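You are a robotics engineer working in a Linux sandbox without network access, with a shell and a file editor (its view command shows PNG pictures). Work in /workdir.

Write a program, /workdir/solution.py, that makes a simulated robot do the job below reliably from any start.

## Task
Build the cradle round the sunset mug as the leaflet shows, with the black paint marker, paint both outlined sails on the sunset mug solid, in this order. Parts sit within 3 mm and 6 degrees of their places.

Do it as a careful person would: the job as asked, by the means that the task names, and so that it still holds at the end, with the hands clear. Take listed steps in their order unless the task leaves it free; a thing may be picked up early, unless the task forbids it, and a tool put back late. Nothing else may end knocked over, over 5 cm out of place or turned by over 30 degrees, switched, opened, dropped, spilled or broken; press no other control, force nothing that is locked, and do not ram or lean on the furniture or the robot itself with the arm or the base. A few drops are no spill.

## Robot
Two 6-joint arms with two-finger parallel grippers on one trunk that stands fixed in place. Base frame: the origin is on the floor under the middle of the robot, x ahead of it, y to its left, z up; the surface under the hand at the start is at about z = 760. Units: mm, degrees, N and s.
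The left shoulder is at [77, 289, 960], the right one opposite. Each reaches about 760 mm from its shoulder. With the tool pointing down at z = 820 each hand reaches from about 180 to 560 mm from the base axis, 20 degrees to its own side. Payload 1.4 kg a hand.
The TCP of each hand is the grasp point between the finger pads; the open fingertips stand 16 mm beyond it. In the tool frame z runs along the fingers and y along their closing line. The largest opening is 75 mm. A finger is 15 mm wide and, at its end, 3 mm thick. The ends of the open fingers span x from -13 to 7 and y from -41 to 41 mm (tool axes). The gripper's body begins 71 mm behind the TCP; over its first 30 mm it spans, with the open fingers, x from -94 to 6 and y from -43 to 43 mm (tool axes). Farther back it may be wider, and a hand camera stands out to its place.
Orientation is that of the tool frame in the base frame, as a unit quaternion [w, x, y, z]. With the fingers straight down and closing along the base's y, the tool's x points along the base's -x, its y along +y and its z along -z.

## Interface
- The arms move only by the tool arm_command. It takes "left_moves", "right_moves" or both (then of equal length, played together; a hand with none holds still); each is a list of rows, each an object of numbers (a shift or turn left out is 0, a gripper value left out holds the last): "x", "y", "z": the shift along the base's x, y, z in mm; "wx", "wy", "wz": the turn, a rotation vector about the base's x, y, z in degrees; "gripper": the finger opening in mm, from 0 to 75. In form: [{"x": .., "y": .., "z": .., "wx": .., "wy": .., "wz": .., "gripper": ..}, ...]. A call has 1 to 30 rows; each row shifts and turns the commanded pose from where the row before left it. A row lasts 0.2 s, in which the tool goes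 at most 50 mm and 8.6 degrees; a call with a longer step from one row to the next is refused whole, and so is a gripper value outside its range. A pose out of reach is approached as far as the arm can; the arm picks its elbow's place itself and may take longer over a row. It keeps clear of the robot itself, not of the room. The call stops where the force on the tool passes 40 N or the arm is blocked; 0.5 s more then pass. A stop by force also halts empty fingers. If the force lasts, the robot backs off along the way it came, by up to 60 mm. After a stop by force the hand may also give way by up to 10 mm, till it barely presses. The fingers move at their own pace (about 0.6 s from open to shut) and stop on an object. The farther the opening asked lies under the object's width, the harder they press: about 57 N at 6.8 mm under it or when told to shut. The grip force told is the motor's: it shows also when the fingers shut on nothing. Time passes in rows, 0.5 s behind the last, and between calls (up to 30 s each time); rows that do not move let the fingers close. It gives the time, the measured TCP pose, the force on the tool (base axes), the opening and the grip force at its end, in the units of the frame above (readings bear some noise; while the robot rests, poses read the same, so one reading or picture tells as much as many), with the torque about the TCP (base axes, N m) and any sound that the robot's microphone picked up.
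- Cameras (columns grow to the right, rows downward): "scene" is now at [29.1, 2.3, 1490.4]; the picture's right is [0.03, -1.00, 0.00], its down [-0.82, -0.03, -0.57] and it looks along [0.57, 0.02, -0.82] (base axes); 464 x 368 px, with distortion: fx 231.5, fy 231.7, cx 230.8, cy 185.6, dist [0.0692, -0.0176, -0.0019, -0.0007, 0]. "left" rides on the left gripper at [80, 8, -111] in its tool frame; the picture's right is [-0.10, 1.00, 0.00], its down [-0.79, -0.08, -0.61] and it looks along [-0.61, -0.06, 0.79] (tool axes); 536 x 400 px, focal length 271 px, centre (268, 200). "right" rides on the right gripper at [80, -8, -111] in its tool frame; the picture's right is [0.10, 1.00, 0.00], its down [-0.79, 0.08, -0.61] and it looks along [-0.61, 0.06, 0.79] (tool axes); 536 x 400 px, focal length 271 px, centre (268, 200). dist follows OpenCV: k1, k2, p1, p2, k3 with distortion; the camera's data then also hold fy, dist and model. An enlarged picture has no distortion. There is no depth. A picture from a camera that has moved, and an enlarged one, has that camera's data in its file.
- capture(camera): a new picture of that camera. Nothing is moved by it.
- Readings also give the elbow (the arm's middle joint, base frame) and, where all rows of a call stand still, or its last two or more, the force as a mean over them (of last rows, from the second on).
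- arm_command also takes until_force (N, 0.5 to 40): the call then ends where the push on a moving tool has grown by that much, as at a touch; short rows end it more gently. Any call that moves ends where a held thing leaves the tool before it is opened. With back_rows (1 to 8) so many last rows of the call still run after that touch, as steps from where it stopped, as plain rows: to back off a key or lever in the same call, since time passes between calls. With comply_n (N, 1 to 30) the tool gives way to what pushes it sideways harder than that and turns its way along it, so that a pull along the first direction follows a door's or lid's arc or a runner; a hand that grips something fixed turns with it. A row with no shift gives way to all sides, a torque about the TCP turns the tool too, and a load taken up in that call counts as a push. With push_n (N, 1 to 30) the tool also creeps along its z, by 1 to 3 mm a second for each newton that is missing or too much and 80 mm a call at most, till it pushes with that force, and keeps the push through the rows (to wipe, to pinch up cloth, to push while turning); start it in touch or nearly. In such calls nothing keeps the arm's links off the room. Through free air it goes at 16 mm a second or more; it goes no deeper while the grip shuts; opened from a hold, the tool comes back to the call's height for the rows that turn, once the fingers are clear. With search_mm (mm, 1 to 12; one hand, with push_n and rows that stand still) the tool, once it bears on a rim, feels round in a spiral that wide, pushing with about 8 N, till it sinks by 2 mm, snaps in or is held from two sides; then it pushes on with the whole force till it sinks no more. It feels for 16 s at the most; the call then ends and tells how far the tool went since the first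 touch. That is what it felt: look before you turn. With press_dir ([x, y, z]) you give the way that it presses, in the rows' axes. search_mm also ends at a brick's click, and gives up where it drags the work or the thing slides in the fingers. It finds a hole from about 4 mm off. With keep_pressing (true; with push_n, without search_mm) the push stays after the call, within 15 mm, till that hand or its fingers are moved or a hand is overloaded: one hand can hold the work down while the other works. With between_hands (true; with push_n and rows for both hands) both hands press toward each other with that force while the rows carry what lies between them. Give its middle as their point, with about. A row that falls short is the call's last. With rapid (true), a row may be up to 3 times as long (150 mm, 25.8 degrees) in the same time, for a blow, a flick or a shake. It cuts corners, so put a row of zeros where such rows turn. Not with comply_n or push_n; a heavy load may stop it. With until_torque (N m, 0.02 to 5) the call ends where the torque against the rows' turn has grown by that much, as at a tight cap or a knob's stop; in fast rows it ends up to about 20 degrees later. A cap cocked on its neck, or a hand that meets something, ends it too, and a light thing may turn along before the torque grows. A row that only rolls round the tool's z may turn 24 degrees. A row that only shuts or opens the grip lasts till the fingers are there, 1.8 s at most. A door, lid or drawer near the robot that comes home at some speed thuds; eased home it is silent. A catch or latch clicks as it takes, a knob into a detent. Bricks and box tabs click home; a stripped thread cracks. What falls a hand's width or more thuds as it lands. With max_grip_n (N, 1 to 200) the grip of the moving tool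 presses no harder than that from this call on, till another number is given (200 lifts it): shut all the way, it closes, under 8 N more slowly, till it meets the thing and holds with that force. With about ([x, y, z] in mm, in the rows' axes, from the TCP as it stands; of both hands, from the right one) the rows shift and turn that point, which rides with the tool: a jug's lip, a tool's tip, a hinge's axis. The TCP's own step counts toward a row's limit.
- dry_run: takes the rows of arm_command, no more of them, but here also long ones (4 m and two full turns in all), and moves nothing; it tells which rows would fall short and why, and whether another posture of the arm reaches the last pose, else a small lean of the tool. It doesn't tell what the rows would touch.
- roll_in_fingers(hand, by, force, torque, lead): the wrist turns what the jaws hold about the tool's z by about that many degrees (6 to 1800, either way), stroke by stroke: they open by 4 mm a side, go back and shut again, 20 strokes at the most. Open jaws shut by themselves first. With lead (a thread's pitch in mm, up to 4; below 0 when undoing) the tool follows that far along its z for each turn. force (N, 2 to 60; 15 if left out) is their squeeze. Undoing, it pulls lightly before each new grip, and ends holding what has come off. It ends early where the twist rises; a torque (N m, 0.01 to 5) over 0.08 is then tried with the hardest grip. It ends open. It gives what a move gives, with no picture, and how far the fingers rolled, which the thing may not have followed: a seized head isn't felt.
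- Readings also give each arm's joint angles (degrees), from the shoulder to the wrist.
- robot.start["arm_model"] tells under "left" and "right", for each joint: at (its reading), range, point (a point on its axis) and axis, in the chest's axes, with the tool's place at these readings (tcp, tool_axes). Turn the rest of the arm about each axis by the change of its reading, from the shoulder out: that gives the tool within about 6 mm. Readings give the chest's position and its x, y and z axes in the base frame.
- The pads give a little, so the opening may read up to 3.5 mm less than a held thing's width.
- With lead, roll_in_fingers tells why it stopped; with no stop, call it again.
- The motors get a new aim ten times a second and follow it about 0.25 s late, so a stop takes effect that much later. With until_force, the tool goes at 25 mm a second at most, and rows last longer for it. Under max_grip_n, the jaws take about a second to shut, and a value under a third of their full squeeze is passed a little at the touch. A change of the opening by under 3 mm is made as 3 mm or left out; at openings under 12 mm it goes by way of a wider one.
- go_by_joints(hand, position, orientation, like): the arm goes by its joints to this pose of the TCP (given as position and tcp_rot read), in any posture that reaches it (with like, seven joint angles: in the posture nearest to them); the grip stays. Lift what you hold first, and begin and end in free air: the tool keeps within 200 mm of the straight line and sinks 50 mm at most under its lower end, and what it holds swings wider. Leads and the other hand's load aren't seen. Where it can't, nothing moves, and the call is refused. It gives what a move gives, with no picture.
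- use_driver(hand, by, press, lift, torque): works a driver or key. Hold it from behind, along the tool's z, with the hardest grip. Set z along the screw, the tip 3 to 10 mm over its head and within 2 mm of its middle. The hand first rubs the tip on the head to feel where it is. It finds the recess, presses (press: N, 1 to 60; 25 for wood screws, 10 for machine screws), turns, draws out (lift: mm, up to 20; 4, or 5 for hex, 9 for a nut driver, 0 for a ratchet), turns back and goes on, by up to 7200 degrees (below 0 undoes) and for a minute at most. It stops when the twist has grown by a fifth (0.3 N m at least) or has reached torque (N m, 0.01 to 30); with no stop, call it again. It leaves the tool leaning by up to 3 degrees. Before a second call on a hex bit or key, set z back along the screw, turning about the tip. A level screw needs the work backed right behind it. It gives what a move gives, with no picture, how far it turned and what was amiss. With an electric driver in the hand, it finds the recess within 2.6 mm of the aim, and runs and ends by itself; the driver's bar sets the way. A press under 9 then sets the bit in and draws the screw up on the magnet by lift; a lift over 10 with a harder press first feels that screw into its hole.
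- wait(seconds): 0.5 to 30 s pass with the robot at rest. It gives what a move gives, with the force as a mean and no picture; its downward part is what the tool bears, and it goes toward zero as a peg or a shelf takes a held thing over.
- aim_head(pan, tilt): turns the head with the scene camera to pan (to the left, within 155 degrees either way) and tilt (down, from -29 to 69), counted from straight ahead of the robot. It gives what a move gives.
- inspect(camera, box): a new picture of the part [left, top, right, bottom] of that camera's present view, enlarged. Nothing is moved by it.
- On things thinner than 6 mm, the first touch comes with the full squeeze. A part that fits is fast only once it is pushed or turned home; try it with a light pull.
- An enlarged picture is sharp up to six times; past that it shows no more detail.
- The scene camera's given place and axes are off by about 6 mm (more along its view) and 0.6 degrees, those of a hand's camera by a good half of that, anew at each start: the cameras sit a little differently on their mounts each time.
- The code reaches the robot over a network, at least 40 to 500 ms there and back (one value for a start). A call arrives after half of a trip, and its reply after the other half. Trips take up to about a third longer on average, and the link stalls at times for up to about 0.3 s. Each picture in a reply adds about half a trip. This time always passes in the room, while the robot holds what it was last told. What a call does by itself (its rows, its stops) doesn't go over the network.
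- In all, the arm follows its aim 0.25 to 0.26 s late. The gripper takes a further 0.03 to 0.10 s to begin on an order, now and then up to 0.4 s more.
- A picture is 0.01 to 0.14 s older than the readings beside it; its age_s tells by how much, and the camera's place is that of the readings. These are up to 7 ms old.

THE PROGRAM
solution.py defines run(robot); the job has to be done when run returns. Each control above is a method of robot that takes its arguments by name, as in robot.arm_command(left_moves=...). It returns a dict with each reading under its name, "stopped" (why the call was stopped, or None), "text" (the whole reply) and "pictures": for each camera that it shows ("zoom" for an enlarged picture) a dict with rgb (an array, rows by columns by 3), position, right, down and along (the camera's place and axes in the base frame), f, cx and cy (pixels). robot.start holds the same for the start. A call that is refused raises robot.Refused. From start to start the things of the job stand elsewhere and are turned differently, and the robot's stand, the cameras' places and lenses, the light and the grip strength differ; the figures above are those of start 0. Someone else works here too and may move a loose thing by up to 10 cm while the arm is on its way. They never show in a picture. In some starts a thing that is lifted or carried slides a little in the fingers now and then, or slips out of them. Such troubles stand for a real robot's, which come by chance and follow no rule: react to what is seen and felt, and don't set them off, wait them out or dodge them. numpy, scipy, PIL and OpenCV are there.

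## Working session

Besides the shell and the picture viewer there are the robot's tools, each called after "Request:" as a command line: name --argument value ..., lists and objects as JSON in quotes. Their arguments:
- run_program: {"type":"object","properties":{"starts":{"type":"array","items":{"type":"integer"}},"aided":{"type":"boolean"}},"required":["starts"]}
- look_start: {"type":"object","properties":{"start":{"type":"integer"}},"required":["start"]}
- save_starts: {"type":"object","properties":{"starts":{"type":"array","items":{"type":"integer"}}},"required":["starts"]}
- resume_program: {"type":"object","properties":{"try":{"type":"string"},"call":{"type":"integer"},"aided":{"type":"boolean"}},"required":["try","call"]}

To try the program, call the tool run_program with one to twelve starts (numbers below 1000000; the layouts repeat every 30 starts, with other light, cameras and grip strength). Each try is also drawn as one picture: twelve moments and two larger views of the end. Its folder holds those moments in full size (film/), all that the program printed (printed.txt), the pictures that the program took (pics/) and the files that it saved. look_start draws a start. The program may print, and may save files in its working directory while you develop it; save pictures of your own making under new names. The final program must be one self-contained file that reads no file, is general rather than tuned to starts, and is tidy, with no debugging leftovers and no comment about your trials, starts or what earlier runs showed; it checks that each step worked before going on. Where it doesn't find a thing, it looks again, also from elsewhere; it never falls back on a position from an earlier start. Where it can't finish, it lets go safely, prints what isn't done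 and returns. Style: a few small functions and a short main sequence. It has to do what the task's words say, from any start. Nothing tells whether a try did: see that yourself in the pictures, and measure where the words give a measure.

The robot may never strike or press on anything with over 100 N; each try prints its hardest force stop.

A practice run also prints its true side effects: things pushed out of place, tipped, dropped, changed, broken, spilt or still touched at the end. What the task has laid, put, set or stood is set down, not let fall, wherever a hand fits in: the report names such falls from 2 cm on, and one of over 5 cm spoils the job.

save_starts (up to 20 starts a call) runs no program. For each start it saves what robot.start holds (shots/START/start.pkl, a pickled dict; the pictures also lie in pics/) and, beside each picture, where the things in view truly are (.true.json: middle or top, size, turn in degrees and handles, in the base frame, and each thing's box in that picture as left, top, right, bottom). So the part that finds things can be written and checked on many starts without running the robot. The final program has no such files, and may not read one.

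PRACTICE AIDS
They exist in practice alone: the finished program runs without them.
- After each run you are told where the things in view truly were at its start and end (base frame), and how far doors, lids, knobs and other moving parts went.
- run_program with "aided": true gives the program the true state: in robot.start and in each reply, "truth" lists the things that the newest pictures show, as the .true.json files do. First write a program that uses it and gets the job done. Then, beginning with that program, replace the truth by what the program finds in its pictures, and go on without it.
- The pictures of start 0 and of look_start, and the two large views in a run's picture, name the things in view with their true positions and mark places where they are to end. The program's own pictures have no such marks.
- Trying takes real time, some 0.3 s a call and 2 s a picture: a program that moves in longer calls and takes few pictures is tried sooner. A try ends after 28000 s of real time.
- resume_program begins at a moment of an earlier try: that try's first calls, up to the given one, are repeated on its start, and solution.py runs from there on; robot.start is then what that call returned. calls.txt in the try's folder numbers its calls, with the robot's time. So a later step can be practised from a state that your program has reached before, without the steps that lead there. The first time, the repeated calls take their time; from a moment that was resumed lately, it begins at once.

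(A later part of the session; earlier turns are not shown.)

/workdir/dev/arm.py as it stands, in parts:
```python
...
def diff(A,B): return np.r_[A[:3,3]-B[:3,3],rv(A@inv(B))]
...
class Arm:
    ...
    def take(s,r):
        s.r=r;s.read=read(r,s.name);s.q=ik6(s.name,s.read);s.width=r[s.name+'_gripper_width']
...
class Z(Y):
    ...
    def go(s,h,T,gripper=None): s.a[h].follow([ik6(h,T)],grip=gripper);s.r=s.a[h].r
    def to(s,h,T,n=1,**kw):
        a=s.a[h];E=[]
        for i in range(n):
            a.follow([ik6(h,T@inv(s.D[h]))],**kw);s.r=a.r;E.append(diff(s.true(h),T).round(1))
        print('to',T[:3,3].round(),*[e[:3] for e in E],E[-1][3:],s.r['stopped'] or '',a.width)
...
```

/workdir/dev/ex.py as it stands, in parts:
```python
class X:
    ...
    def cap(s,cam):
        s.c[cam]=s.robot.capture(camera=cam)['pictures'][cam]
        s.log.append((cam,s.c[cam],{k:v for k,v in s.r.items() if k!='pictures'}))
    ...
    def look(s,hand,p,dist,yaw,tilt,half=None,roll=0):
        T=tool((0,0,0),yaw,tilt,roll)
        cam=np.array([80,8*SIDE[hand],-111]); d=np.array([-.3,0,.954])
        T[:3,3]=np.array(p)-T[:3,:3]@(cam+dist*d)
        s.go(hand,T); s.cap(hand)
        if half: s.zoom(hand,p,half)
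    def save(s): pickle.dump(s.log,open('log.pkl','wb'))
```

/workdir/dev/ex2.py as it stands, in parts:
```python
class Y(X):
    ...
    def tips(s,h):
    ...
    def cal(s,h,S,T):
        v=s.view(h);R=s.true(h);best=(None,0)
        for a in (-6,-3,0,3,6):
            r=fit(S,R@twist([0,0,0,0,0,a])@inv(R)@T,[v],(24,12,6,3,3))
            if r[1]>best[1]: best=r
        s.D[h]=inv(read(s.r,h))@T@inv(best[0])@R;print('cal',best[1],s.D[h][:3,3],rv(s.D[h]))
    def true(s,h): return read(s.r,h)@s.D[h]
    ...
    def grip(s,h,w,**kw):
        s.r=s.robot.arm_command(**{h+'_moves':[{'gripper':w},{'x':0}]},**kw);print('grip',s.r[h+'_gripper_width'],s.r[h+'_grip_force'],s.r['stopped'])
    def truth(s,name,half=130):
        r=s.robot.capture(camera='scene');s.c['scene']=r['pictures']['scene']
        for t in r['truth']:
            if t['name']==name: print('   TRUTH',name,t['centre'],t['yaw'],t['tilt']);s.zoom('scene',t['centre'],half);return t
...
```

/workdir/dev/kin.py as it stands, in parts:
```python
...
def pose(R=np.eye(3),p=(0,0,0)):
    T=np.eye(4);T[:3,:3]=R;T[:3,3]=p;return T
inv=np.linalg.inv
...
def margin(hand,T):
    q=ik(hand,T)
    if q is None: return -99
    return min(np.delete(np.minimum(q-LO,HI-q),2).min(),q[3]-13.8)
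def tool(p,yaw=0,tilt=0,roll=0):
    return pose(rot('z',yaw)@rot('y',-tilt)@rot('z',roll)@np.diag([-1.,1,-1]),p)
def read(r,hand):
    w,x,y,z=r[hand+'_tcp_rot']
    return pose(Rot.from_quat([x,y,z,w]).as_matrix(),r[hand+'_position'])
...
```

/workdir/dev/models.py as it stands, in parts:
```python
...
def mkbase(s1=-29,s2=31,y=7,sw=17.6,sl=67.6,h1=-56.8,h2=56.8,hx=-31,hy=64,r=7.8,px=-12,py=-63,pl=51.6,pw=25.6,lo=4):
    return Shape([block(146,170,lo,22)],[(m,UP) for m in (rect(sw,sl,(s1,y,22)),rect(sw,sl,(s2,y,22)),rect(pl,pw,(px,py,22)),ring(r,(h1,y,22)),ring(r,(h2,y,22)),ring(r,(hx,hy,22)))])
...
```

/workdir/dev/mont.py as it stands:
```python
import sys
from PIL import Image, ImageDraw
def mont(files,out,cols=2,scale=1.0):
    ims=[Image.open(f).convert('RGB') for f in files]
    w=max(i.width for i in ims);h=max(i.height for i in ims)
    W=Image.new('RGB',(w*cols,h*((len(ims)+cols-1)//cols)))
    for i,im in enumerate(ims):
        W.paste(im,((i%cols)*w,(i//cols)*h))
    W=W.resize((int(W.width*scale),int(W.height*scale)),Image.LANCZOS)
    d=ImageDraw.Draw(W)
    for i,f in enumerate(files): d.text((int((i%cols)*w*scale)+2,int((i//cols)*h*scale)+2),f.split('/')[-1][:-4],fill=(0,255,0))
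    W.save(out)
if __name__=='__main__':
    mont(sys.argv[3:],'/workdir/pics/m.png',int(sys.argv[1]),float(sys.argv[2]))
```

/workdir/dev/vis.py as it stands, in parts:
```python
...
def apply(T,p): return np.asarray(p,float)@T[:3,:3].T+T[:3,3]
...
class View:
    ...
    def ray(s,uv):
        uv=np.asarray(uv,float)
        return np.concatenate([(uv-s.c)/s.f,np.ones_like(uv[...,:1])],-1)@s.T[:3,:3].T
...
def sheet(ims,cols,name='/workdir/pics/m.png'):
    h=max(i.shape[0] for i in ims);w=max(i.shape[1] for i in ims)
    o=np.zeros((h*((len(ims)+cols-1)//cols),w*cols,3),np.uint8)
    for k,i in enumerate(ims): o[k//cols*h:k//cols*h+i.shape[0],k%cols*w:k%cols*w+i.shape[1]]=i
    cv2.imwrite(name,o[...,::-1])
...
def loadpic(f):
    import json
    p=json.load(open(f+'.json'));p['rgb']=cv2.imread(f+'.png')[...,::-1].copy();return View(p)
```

Request:
run_program --starts '[5]' --aided true

```text
start 5: the program ran to its end; ended at 22 s after 31 calls; force stops 0; side effects: none; picture: runs/019_start5/film.png
truly, at the start (base frame, mm): vee block middle [505.0, 255.0, 792.0], turned -95.0 degrees; vee block middle [557.0, 250.0, 792.0], turned -95.0 degrees; stop peg middle [524.0, 175.0, 802.0], turned -95.0 degrees; stop peg middle [521.0, 131.0, 802.0], turned -95.0 degrees; stop peg middle [517.0, 87.0, 802.0], turned -95.0 degrees; hand rest middle [623.0, 153.0, 772.0], turned -153.0 degrees; cork pad middle [493.0, 427.0, 772.0], turned 86.0 degrees; sunset mug middle [690.0, -15.0, 792.0], turned -83.0 degrees; black paint marker middle [568.0, -133.0, 766.0], turned 146.0 degrees; small ware board middle [530.0, 235.0, 770.0], turned -95.0 degrees
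truly, at the end (base frame, mm): vee block middle [505.0, 255.0, 792.0], turned -95.0 degrees; vee block middle [557.0, 250.0, 792.0], turned -95.0 degrees; stop peg middle [524.0, 175.0, 802.0], turned -95.0 degrees; stop peg middle [521.0, 131.0, 802.0], turned -95.0 degrees; stop peg middle [517.0, 87.0, 802.0], turned -95.0 degrees; hand rest middle [623.0, 153.0, 772.0], turned -153.0 degrees; cork pad middle [493.0, 427.0, 772.0], turned 86.0 degrees; sunset mug middle [690.0, -15.0, 792.0], turned -83.0 degrees; black paint marker middle [568.0, -133.0, 766.0], turned 146.0 degrees; small ware board middle [530.0, 235.0, 770.0], turned -95.0 degrees; cradle base middle [675.0, -205.0, 771.0], turned -90.0 degrees
0 0 790 300 every row is in reach
0 0 790 270 every row is in reach
0 0 790 240 every row is in reach
0 0 790 210 every row is in reach
0 0 790 180 every row is in reach
0 30 790 300 right hand would fall short: row 1 (row 1: the arm would meet the robot's body; short by 11.0 mm and 5.0 degre
0 30 790 270 right hand would fall short: row 1 (row 1: the arm would meet the robot's body; short by 17.0 mm and 8.0 degre
0 30 790 240 right hand would fall short: row 1 (row 1: the arm would meet the robot's body; short by 19.0 mm and 8.0 degre
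0 30 790 210 right hand would fall short: row 1 (row 1: the arm would meet the robot's body; short by 22.0 mm and 8.0 degre
0 30 790 180 right hand would fall short: row 1 (row 1: the arm would meet the robot's body; short by 31.0 mm and 9.0 degre
50 0 790 300 every row is in reach
50 0 790 270 every row is in reach
50 0 790 240 every row is in reach
50 0 790 210 right hand would fall short: row 1 (row 1: the arm would meet the robot's body; short by 9.0 mm and 0.0 degree
50 0 790 180 right hand would fall short: row 1 (row 1: the arm would meet the robot's body; short by 41.0 mm and 0.0 degre
50 45 830 300 every row is in reach
50 45 830 270 every row is in reach
50 45 830 240 right hand would fall short: row 1 (row 1: the arm would meet the robot's body; short by 13.0 mm and 5.0 degre
50 45 830 210 right hand would fall short: row 1 (row 1: the arm would meet the robot's body; short by 16.0 mm and 5.0 degre
50 45 830 180 right hand would fall short: row 1 (row 1: the arm would meet the robot's body; short by 36.0 mm and 10.0 degr
150 0 790 300 every row is in reach
150 0 790 270 right hand would fall short: row 2 (row 2: the arm would meet the robot's body; short by 10.0 mm and 8.0 degre
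150 0 790 240 right hand would fall short: row 2 (row 2: the arm would meet the robot's body; short by 29.0 mm and 20.0 degr
150 0 790 210 right hand would fall short: row 2 (row 2: the arm would meet the robot's body; short by 44.0 mm and 27.0 degr
150 0 790 180 right hand would fall short: row 2 (row 2: the arm would meet the robot's body; short by 64.0 mm and 34.0 degr
```

```bash
cd /workdir; python3 dev/mont.py 2 1.2 $(ls runs/019_start5/pics/*right.png | tail -2)
```

```text
(no output)
```

View /workdir/pics/m.png

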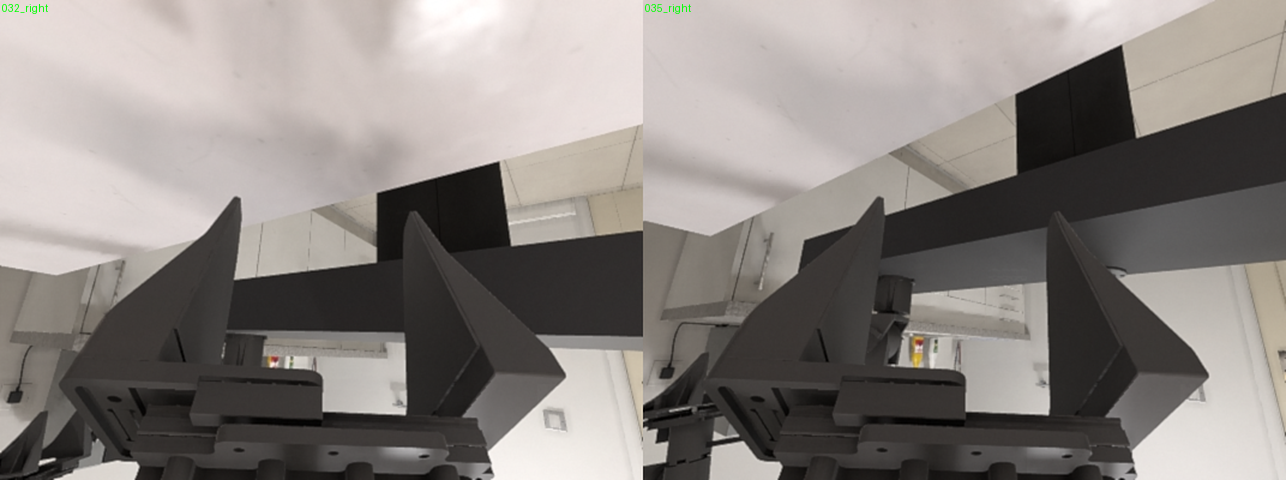

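```bash
cd /workdir/dev; cat > t11.py <<'E'
exec(open('kin.py').read());exec(open('vis.py').read())
a,b=[loadpic('../runs/019_start5/pics/'+n) for n in ('032_right','035_right')]
for u,v in (((400,331),(357,232)),((400,262),(357,179))):
    d,e=a.ray(np.array(u)/1.2)[::2],b.ray(np.array(v)/1.2)[::2]
    t=np.linalg.solve(np.c_[d,-e],(b.T[:3,3]-a.T[:3,3])[::2]);print(a.T[:3:2,3]+t[0]*d)
for yaw,tilt,z,px in ((0,30,790,300),(50,0,790,219),(50,45,830,270),(50,45,830,253),(150,0,790,285),(0,0,790,180)):
    T=tool((px,-50,z),yaw,tilt);print(apply(T,[(88,-8,-123),(-94,-45,-90),(-94,45,-90)]).round().tolist())
E
python3 t11.py; python3 - <<'E'
import json,glob,numpy as np
for s in range(30):
    T={}
    for f in glob.glob(f'/workdir/shots/{s}/pics/*.true.json'):
        j=json.load(open(f));j=j if isinstance(j,list) else j.get('things',j)
        for t in j: T[t['name']]=t
    m=np.array(T['sunset mug']['centre'][:2])-(15,190) if 'sunset mug' in T else np.array(T['cradle base']['centre'][:2])
    print(s,m,*[(n[:4],[int(c) for c in T[n]['centre'][:2]],int(T[n].get('tilt',0))) for n in('hand rest','cork pad','black paint marker') if n in T])
E
```

```text
[167.34 862.38]
[166.75 803.15]
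[[162.0, -58.0, 853.0], [336.0, -95.0, 915.0], [336.0, -5.0, 915.0]]
[[169.0, -123.0, 913.0], [314.0, -7.0, 880.0], [245.0, 51.0, 880.0]]
[[180.0, -169.0, 855.0], [306.0, -77.0, 960.0], [237.0, -19.0, 960.0]]
[[163.0, -169.0, 855.0], [289.0, -77.0, 960.0], [220.0, -19.0, 960.0]]
[[365.0, -87.0, 913.0], [226.0, 36.0, 880.0], [181.0, -42.0, 880.0]]
[[92.0, -58.0, 913.0], [274.0, -95.0, 880.0], [274.0, -5.0, 880.0]]
0 [ 575. -355.] ('hand', [393, 14], 0) ('cork', [368, 264], 49) ('blac', [454, -217], 90)
1 [ 625. -355.] ('hand', [429, 163], 0) ('cork', [574, 219], 90) ('blac', [527, -244], 90)
2 [ 625. -255.] ('hand', [496, 267], 0) ('cork', [568, 87], 90) ('blac', [504, -156], 90)
3 [ 575. -255.] ('hand', [518, 319], 30) ('cork', [385, 376], 0) ('blac', [420, -164], 90)
4 [ 625. -255.] ('hand', [428, 378], 0) ('cork', [569, 99], 90) ('blac', [497, -99], 90)
5 [ 675. -205.] ('hand', [623, 153], 90) ('cork', [493, 427], 49) ('blac', [568, -133], 90)
6 [ 575. -355.] ('hand', [427, 182], 0) ('cork', [389, 289], 90) ('blac', [416, -216], 90)
7 [ 625. -205.] ('hand', [426, 386], 18) ('cork', [509, 418], 90) ('blac', [476, -72], 90)
8 [ 575. -305.] ('hand', [457, 228], 0) ('cork', [384, 292], 7) ('blac', [454, -196], 90)
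9 [ 575. -305.] ('hand', [374, 249], 0) ('cork', [449, 295], 0) ('blac', [434, -165], 90)
10 [ 575. -205.] ('hand', [402, 435], 0) ('cork', [401, 332], 0) ('blac', [444, -94], 90)
11 [ 575. -305.] ('hand', [442, 211], 0) ('cork', [403, 340], 0) ('blac', [450, -216], 90)
12 [ 625. -255.] ('hand', [539, 57], 0) ('cork', [426, 369], 0) ('blac', [435, -152], 90)
13 [ 575. -305.] ('hand', [439, 226], 0) ('cork', [391, 298], 0) ('blac', [446, -178], 90)
14 [ 575. -205.] ('hand', [435, 306], 0) ('cork', [378, 407], 0) ('blac', [481, -124], 90)
15 [ 575. -255.] ('hand', [450, 273], 0) ('cork', [407, 78], 0) ('blac', [470, -145], 90)
16 [ 625. -305.] ('hand', [495, 215], 0) ('cork', [559, 307], 49) ('blac', [532, -157], 90)
17 [ 575. -305.] ('hand', [436, 217], 0) ('cork', [382, 325], 0) ('blac', [427, -193], 90)
18 [ 625. -305.] ('hand', [425, 194], 0) ('cork', [544, 236], 0) ('blac', [503, -224], 90)
19 [ 575. -305.] ('hand', [424, 227], 0) ('cork', [381, 279], 18) ('blac', [445, -153], 90)
20 [ 625. -405.] ('hand', [507, 111], 0) ('cork', [508, 169], 0) ('blac', [498, -262], 90)
21 [ 575. -305.] ('hand', [408, 221], 0) ('cork', [504, 251], 25) ('blac', [471, -187], 90)
22 [ 575. -305.] ('hand', [402, 6], 0) ('cork', [407, 322], 8) ('blac', [394, -155], 90)
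23 [ 575. -305.] ('hand', [533, 18], 90) ('cork', [395, 305], 7) ('blac', [413, -161], 90)
24 [ 575. -305.] ('hand', [392, 340], 0) ('cork', [460, 235], 0) ('blac', [392, -154], 90)
25 [ 575. -405.] ('hand', [432, 113], 0) ('cork', [396, 249], 0) ('blac', [452, -281], 90)
26 [ 575. -355.] ('hand', [439, 164], 0) ('cork', [487, 250], 33) ('blac', [451, -253], 90)
27 [ 575. -305.] ('hand', [493, 238], 0) ('cork', [400, 327], 3) ('blac', [457, -146], 90)
28 [ 575. -305.] ('hand', [389, 350], 0) ('cork', [500, 285], 49) ('blac', [447, -181], 90)
29 [ 575. -255.] ('hand', [440, 285], 0) ('cork', [514, 104], 90) ('blac', [456, -162], 90)
```

```bash
cd /workdir/dev
cat > e1.py <<'E'
up=lambda d:pose(p=(0,0,d))
def run(robot):
    x=Z(robot);h='right';a=x.a[h]
    x.go('left',tool((200,560,1000),60,10))
    x.go(h,tool((300,-350,880),0,0));x.tips(h);x.off[h]-=(-2.3,0,4)
    x.look(h,(575,-355,780),260,15,25)
    x.cal(h,mkbase(),pose(p=(575,-355,760)))
    def sync(T):
        T=T@inv(x.D[h]);a.take(robot.go_by_joints(hand=h,position=T[:3,3].tolist(),orientation=np.roll(Rot.from_matrix(T[:3,:3]).as_quat(),1).tolist()));a.aim=T;x.r=a.r;a.x[:6]=0
        print('sync',diff(a.read,T),a.r['clock'])
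    def pick(G,w):
        x.to(h,up(70)@G,grip=w);x.to(h,up(30)@G,2);x.to(h,G,1,mm=10);x.grip(h,0);a.take(x.r);G=x.true(h)
        x.cap(h);x.to(h,up(30)@G,mm=8,free=False);x.to(h,up(70)@G);x.cap(h);return G
    def insert(P,name,offs):
        for d in offs:
            Q=pose(p=d)@P
            x.to(h,up(10)@Q);x.to(h,up(3)@Q,2,mm=5);x.truth(name)
            x.r=robot.arm_command(right_moves=[{'x':0}]*3,push_n=8,search_mm=5,press_dir=[0,0,-1]);a.take(x.r)
            print('SEARCH',d,diff(x.true(h),P),x.r['clock'],x.r['stopped'],x.r['text'][:200].split('\n')[0],x.r['text'][-200:].split('\n')[-1]);x.cap(h)
            x.r=robot.arm_command(right_moves=[{'z':6}]*5);a.take(x.r);print('after',diff(x.true(h),P))
            sync(up(20)@P)
    G=pick(tool((440,-63,834),32),34)
    x.to(h,tool((470,-330,890),-6))
    insert(tool((518.2,-348,G[2,3]+12),-6),'none',[(0,0,0),(3,0,0),(0,3,0),(-3,-2,0)])
    x.save()
E
cat kin.py vis.py models.py ex.py ex2.py arm.py e1.py > ../solution.py;  python3 -c "
exec(open('kin.py').read());print(margin('right',tool((440,-63,904),32)),margin('right',tool((521,-348,868),-6)))"
```

```text
1.7949180104137383 4.289047497723885
```

Request:
run_program --starts '[0]' --aided true

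```text
start 0: the program ran to its end; ended at 126 s after 48 calls; force stops 0; side effects: cradle peg2 is still touched; picture: runs/020_start0/film.png
truly, at the start (base frame, mm): vee block middle [410.0, 102.0, 792.0], turned -88.0 degrees; vee block middle [462.0, 103.0, 792.0], turned -88.0 degrees; stop peg middle [438.0, 25.0, 802.0], turned -88.0 degrees; stop peg middle [439.0, -19.0, 802.0], turned -88.0 degrees; stop peg middle [440.0, -63.0, 802.0], turned -88.0 degrees; hand rest middle [393.0, 14.0, 803.0], turned -161.0 degrees; cork pad middle [368.0, 264.0, 772.0], turned -18.0 degrees; sunset mug middle [590.0, -165.0, 792.0], turned -83.0 degrees; black paint marker middle [454.0, -217.0, 766.0], turned 144.0 degrees; small ware board middle [436.0, 85.0, 770.0], turned -88.0 degrees; wheel head middle [615.0, 150.0, 816.0], turned to -0.0 degrees (shut 0.0, open 360.0); banding wheel middle [615.0, 150.0, 780.0], turned -90.0 degrees; cradle base middle [575.0, -355.0, 771.0], turned -90.0 degrees
truly, at the end (base frame, mm): vee block middle [409.0, 103.0, 792.0], turned -89.0 degrees; vee block middle [461.0, 104.0, 792.0], turned -89.0 degrees; stop peg middle [437.0, 25.0, 802.0], turned -89.0 degrees; stop peg middle [438.0, -19.0, 802.0], turned -89.0 degrees; stop peg middle [514.0, -343.0, 819.0], turned -129.0 degrees; hand rest middle [393.0, 14.0, 803.0], turned -161.0 degrees; cork pad middle [368.0, 264.0, 772.0], turned -18.0 degrees; sunset mug middle [590.0, -165.0, 792.0], turned -83.0 degrees; black paint marker middle [454.0, -217.0, 766.0], turned 144.0 degrees; cradle base middle [575.0, -355.0, 771.0], turned -90.0 degrees; cap of the black marker middle [482.0, -535.0, 766.0], turned -64.0 degrees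; cap of the grey marker middle [670.0, -507.0, 770.0], turned -50.0 degrees; grey paint marker middle [711.0, -472.0, 770.0], turned -50.0 degrees; white paint marker middle [713.0, -492.0, 770.0], turned 130.0 degrees; marker tray middle [715.0, -486.0, 767.0], turned -140.0 degrees; cap of the peach marker middle [693.0, -533.0, 770.0], turned -50.0 degrees
truly, parts that move: wheel head turns from 0 (shut) to 360 (open) degrees: -0 at the start, -0 to -0 on the way, -0 at the end; nib of the black marker slides from 0 (shut) to 3 (open) mm: -0 at the start, -0 to -0 on the way, -0 at the end
cam off [-3.39  0.78  3.69]
cal 0.9746031746031746 [-0.15 -1.55 -0.69] [ 1.54 -0.14 -1.14]
to [440. -63. 904.] [0.5 2.  0.5] [ 0.3 -0.  -0.2]  34.3
to [440. -63. 864.] [ 0.5 -0.8 -3.8] [-0.5 -0.3 -3.2] [-0.2  0.4  0. ]  34.3
to [440. -63. 834.] [-1.3  0.1 -0.9] [ 0.2 -0.1  0.1]  34.3
grip 12.5 57.0 None
to [439. -64. 863.] [-0.2 -1.3 -0.6] [-0.3  0.4  0. ]  12.5
to [439. -64. 903.] [ 0.6 -0.   4.1] [ 0.1 -0.2 -0. ]  12.5
to [ 470. -330.  890.] [ 0.2 -2.3  0.2] [-0.1 -0.1 -0.4]  12.5
to [ 518. -348.  855.] [-0.1  2.5  0.8] [-0.2  0.2  0.2]  12.5
to [ 518. -348.  848.] [1.6 0.7 2.2] [ 1.3 -0.1  0.2] [-0.2 -0.4 -0.2]  12.5
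SEARCH (0, 0, 0) [ 2.15  4.34 -2.68 -1.16  0.71 -0.3 ] 45.4 None clock: 45.4 head pan, tilt: [1.8, 55.3]
after [ 6.15  5.44 -1.58 -1.15  0.93 -0.3 ]
sync [ -1.25   2.43 -10.01  -0.22   1.1    0.05] 48.7
to [ 521. -348.  855.] [-2.3  0.1 -0.4] [-0.   0.6 -0.3]  12.5
to [ 521. -348.  848.] [1.3 0.1 2.1] [-1.1  0.1 -3.3] [-0.   0.3 -0.1]  12.5
SEARCH (3, 0, 0) [ 3.67  4.14 -2.68 -0.92  0.91  0.39] 71.1 None clock: 71.1 head pan, tilt: [1.8, 55.3]
after [ 9.37  5.43 -1.39 -0.7   0.67  0.5 ]
sync [ -1.75   2.63 -10.31  -0.54   1.47   0.05] 74.4
to [ 518. -345.  855.] [-0.7 -0.4 -2.1] [ 0.1  0.6 -0.2]  12.5
to [ 518. -345.  848.] [-0.7 -0.7 -2.6] [-1.3  0.7 -0.6] [-0.   0.4  0.2]  12.5
SEARCH (0, 3, 0) [ 4.46  6.34 -2.98 -1.2   0.01  0.38] 96.7 None clock: 96.7 head pan, tilt: [1.8, 55.3]
after [ 9.66  6.63 -1.29 -0.76 -0.25  0.37]
sync [ -0.75   2.43 -11.21  -0.45   1.     0.16] 100.0
to [ 515. -350.  855.] [-0.7 -0.1 -0.8] [-0.3  0.3 -0.3]  12.5
to [ 515. -350.  848.] [-2.1  0.4 -1.7] [ 1.5 -0.2 -0.8] [ 0.1 -0.5  0.1]  12.5
SEARCH (-3, -2, 0) [ 2.25  1.83 -2.99 -0.65 -0.37  0.26] 122.2 None clock: 122.2 head pan, tilt: [1.8, 55.3]
after [ 7.06  4.63 -1.7  -0.43 -0.5   0.37]
sync [ -3.85   2.23 -15.71  -0.17   1.9    0.06] 125.5
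```

```bash
cd /workdir; python3 dev/mont.py 3 1 $(ls runs/020_start0/pics/*right.png | tail -6)
```

```text
(no output)
```

View /workdir/pics/m.png

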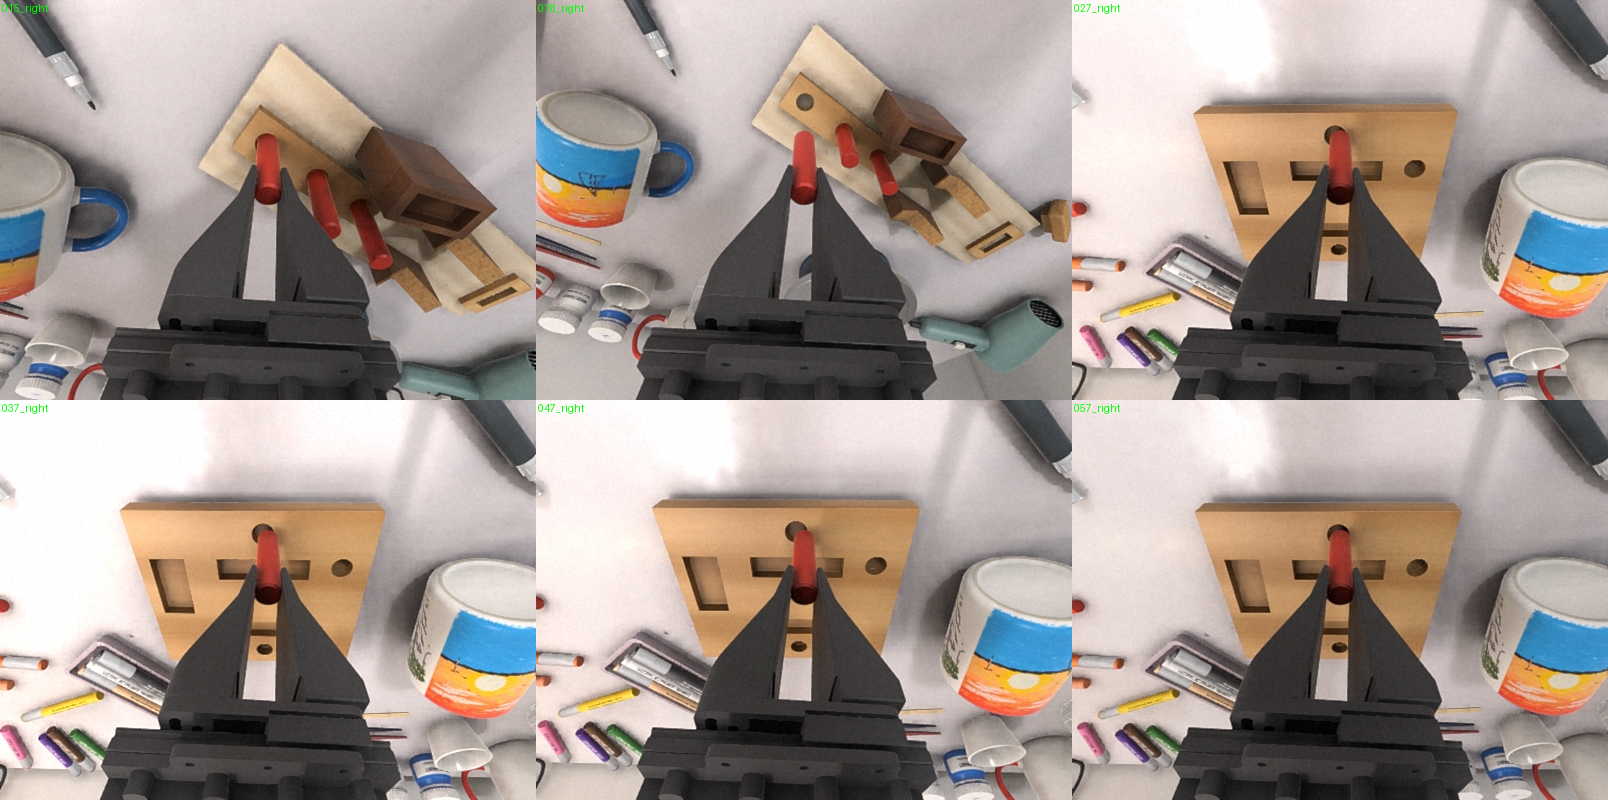

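```bash
cd /workdir/dev
cat > t12.py <<'E'
exec(open('kin.py').read());exec(open('vis.py').read())
import glob
def balance(rgb):
    p=rgb.reshape(-1,3)[::7].astype(np.float32)
    p=p[p.min(1)>.8*p.max(1)];p=p[p[:,1]>.7*np.percentile(p[:,1],80)]
    return rgb/np.median(p,0)
def feats(im):
    l=np.log(cv2.GaussianBlur(im.astype(np.float32),(0,0),1)+.04);return np.dstack([l[...,0],l[...,0]-l[...,1],l[...,1]-l[...,2]])
def hist(F):
    out=[]
    for i,j,ri,rj in((1,2,(-.4,1.4),(-.4,1.2)),(1,0,(-.4,1.4),(-2.6,.6))):
        H=np.histogram2d(F[:,j],F[:,i],(160,180),(rj,ri))[0][::-1]
        im=cv2.resize(cv2.applyColorMap((np.log1p(H)*28).clip(0,255).astype(np.uint8),cv2.COLORMAP_TURBO)[...,::-1],None,fx=4,fy=3,interpolation=0).copy()
        for v in np.arange(-.4,1.4,.2): u=int((v+.4)*400);cv2.line(im,(u,0),(u,480),(90,90,90));cv2.putText(im,f'{v:.1f}',(u,475),0,.4,(255,255,255))
        for v in np.linspace(*rj,9): u=int((rj[1]-v)/(rj[1]-rj[0])*480);cv2.line(im,(0,u),(720,u),(90,90,90));cv2.putText(im,f'{v:.1f}',(0,u),0,.4,(255,255,255))
        out.append(im)
    return out
def flat(f):
    g=cv2.morphologyEx(f,cv2.MORPH_GRADIENT,np.ones((3,3))).max(2);return f[g<.12]
A=np.vstack([flat(feats(balance(p['rgb']))) for f in glob.glob('../runs/018*/log.pkl') for c,p,r in pickle.load(open(f,'rb'))[4:]])
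B=np.vstack([flat(feats(balance(cv2.imread(f)[:230,:,::-1]))) for f in glob.glob('../shots/*/pics/*t.png')])
sheet(hist(A)+hist(B),2)
E
python3 t12.py
```

```text
(no output)
```

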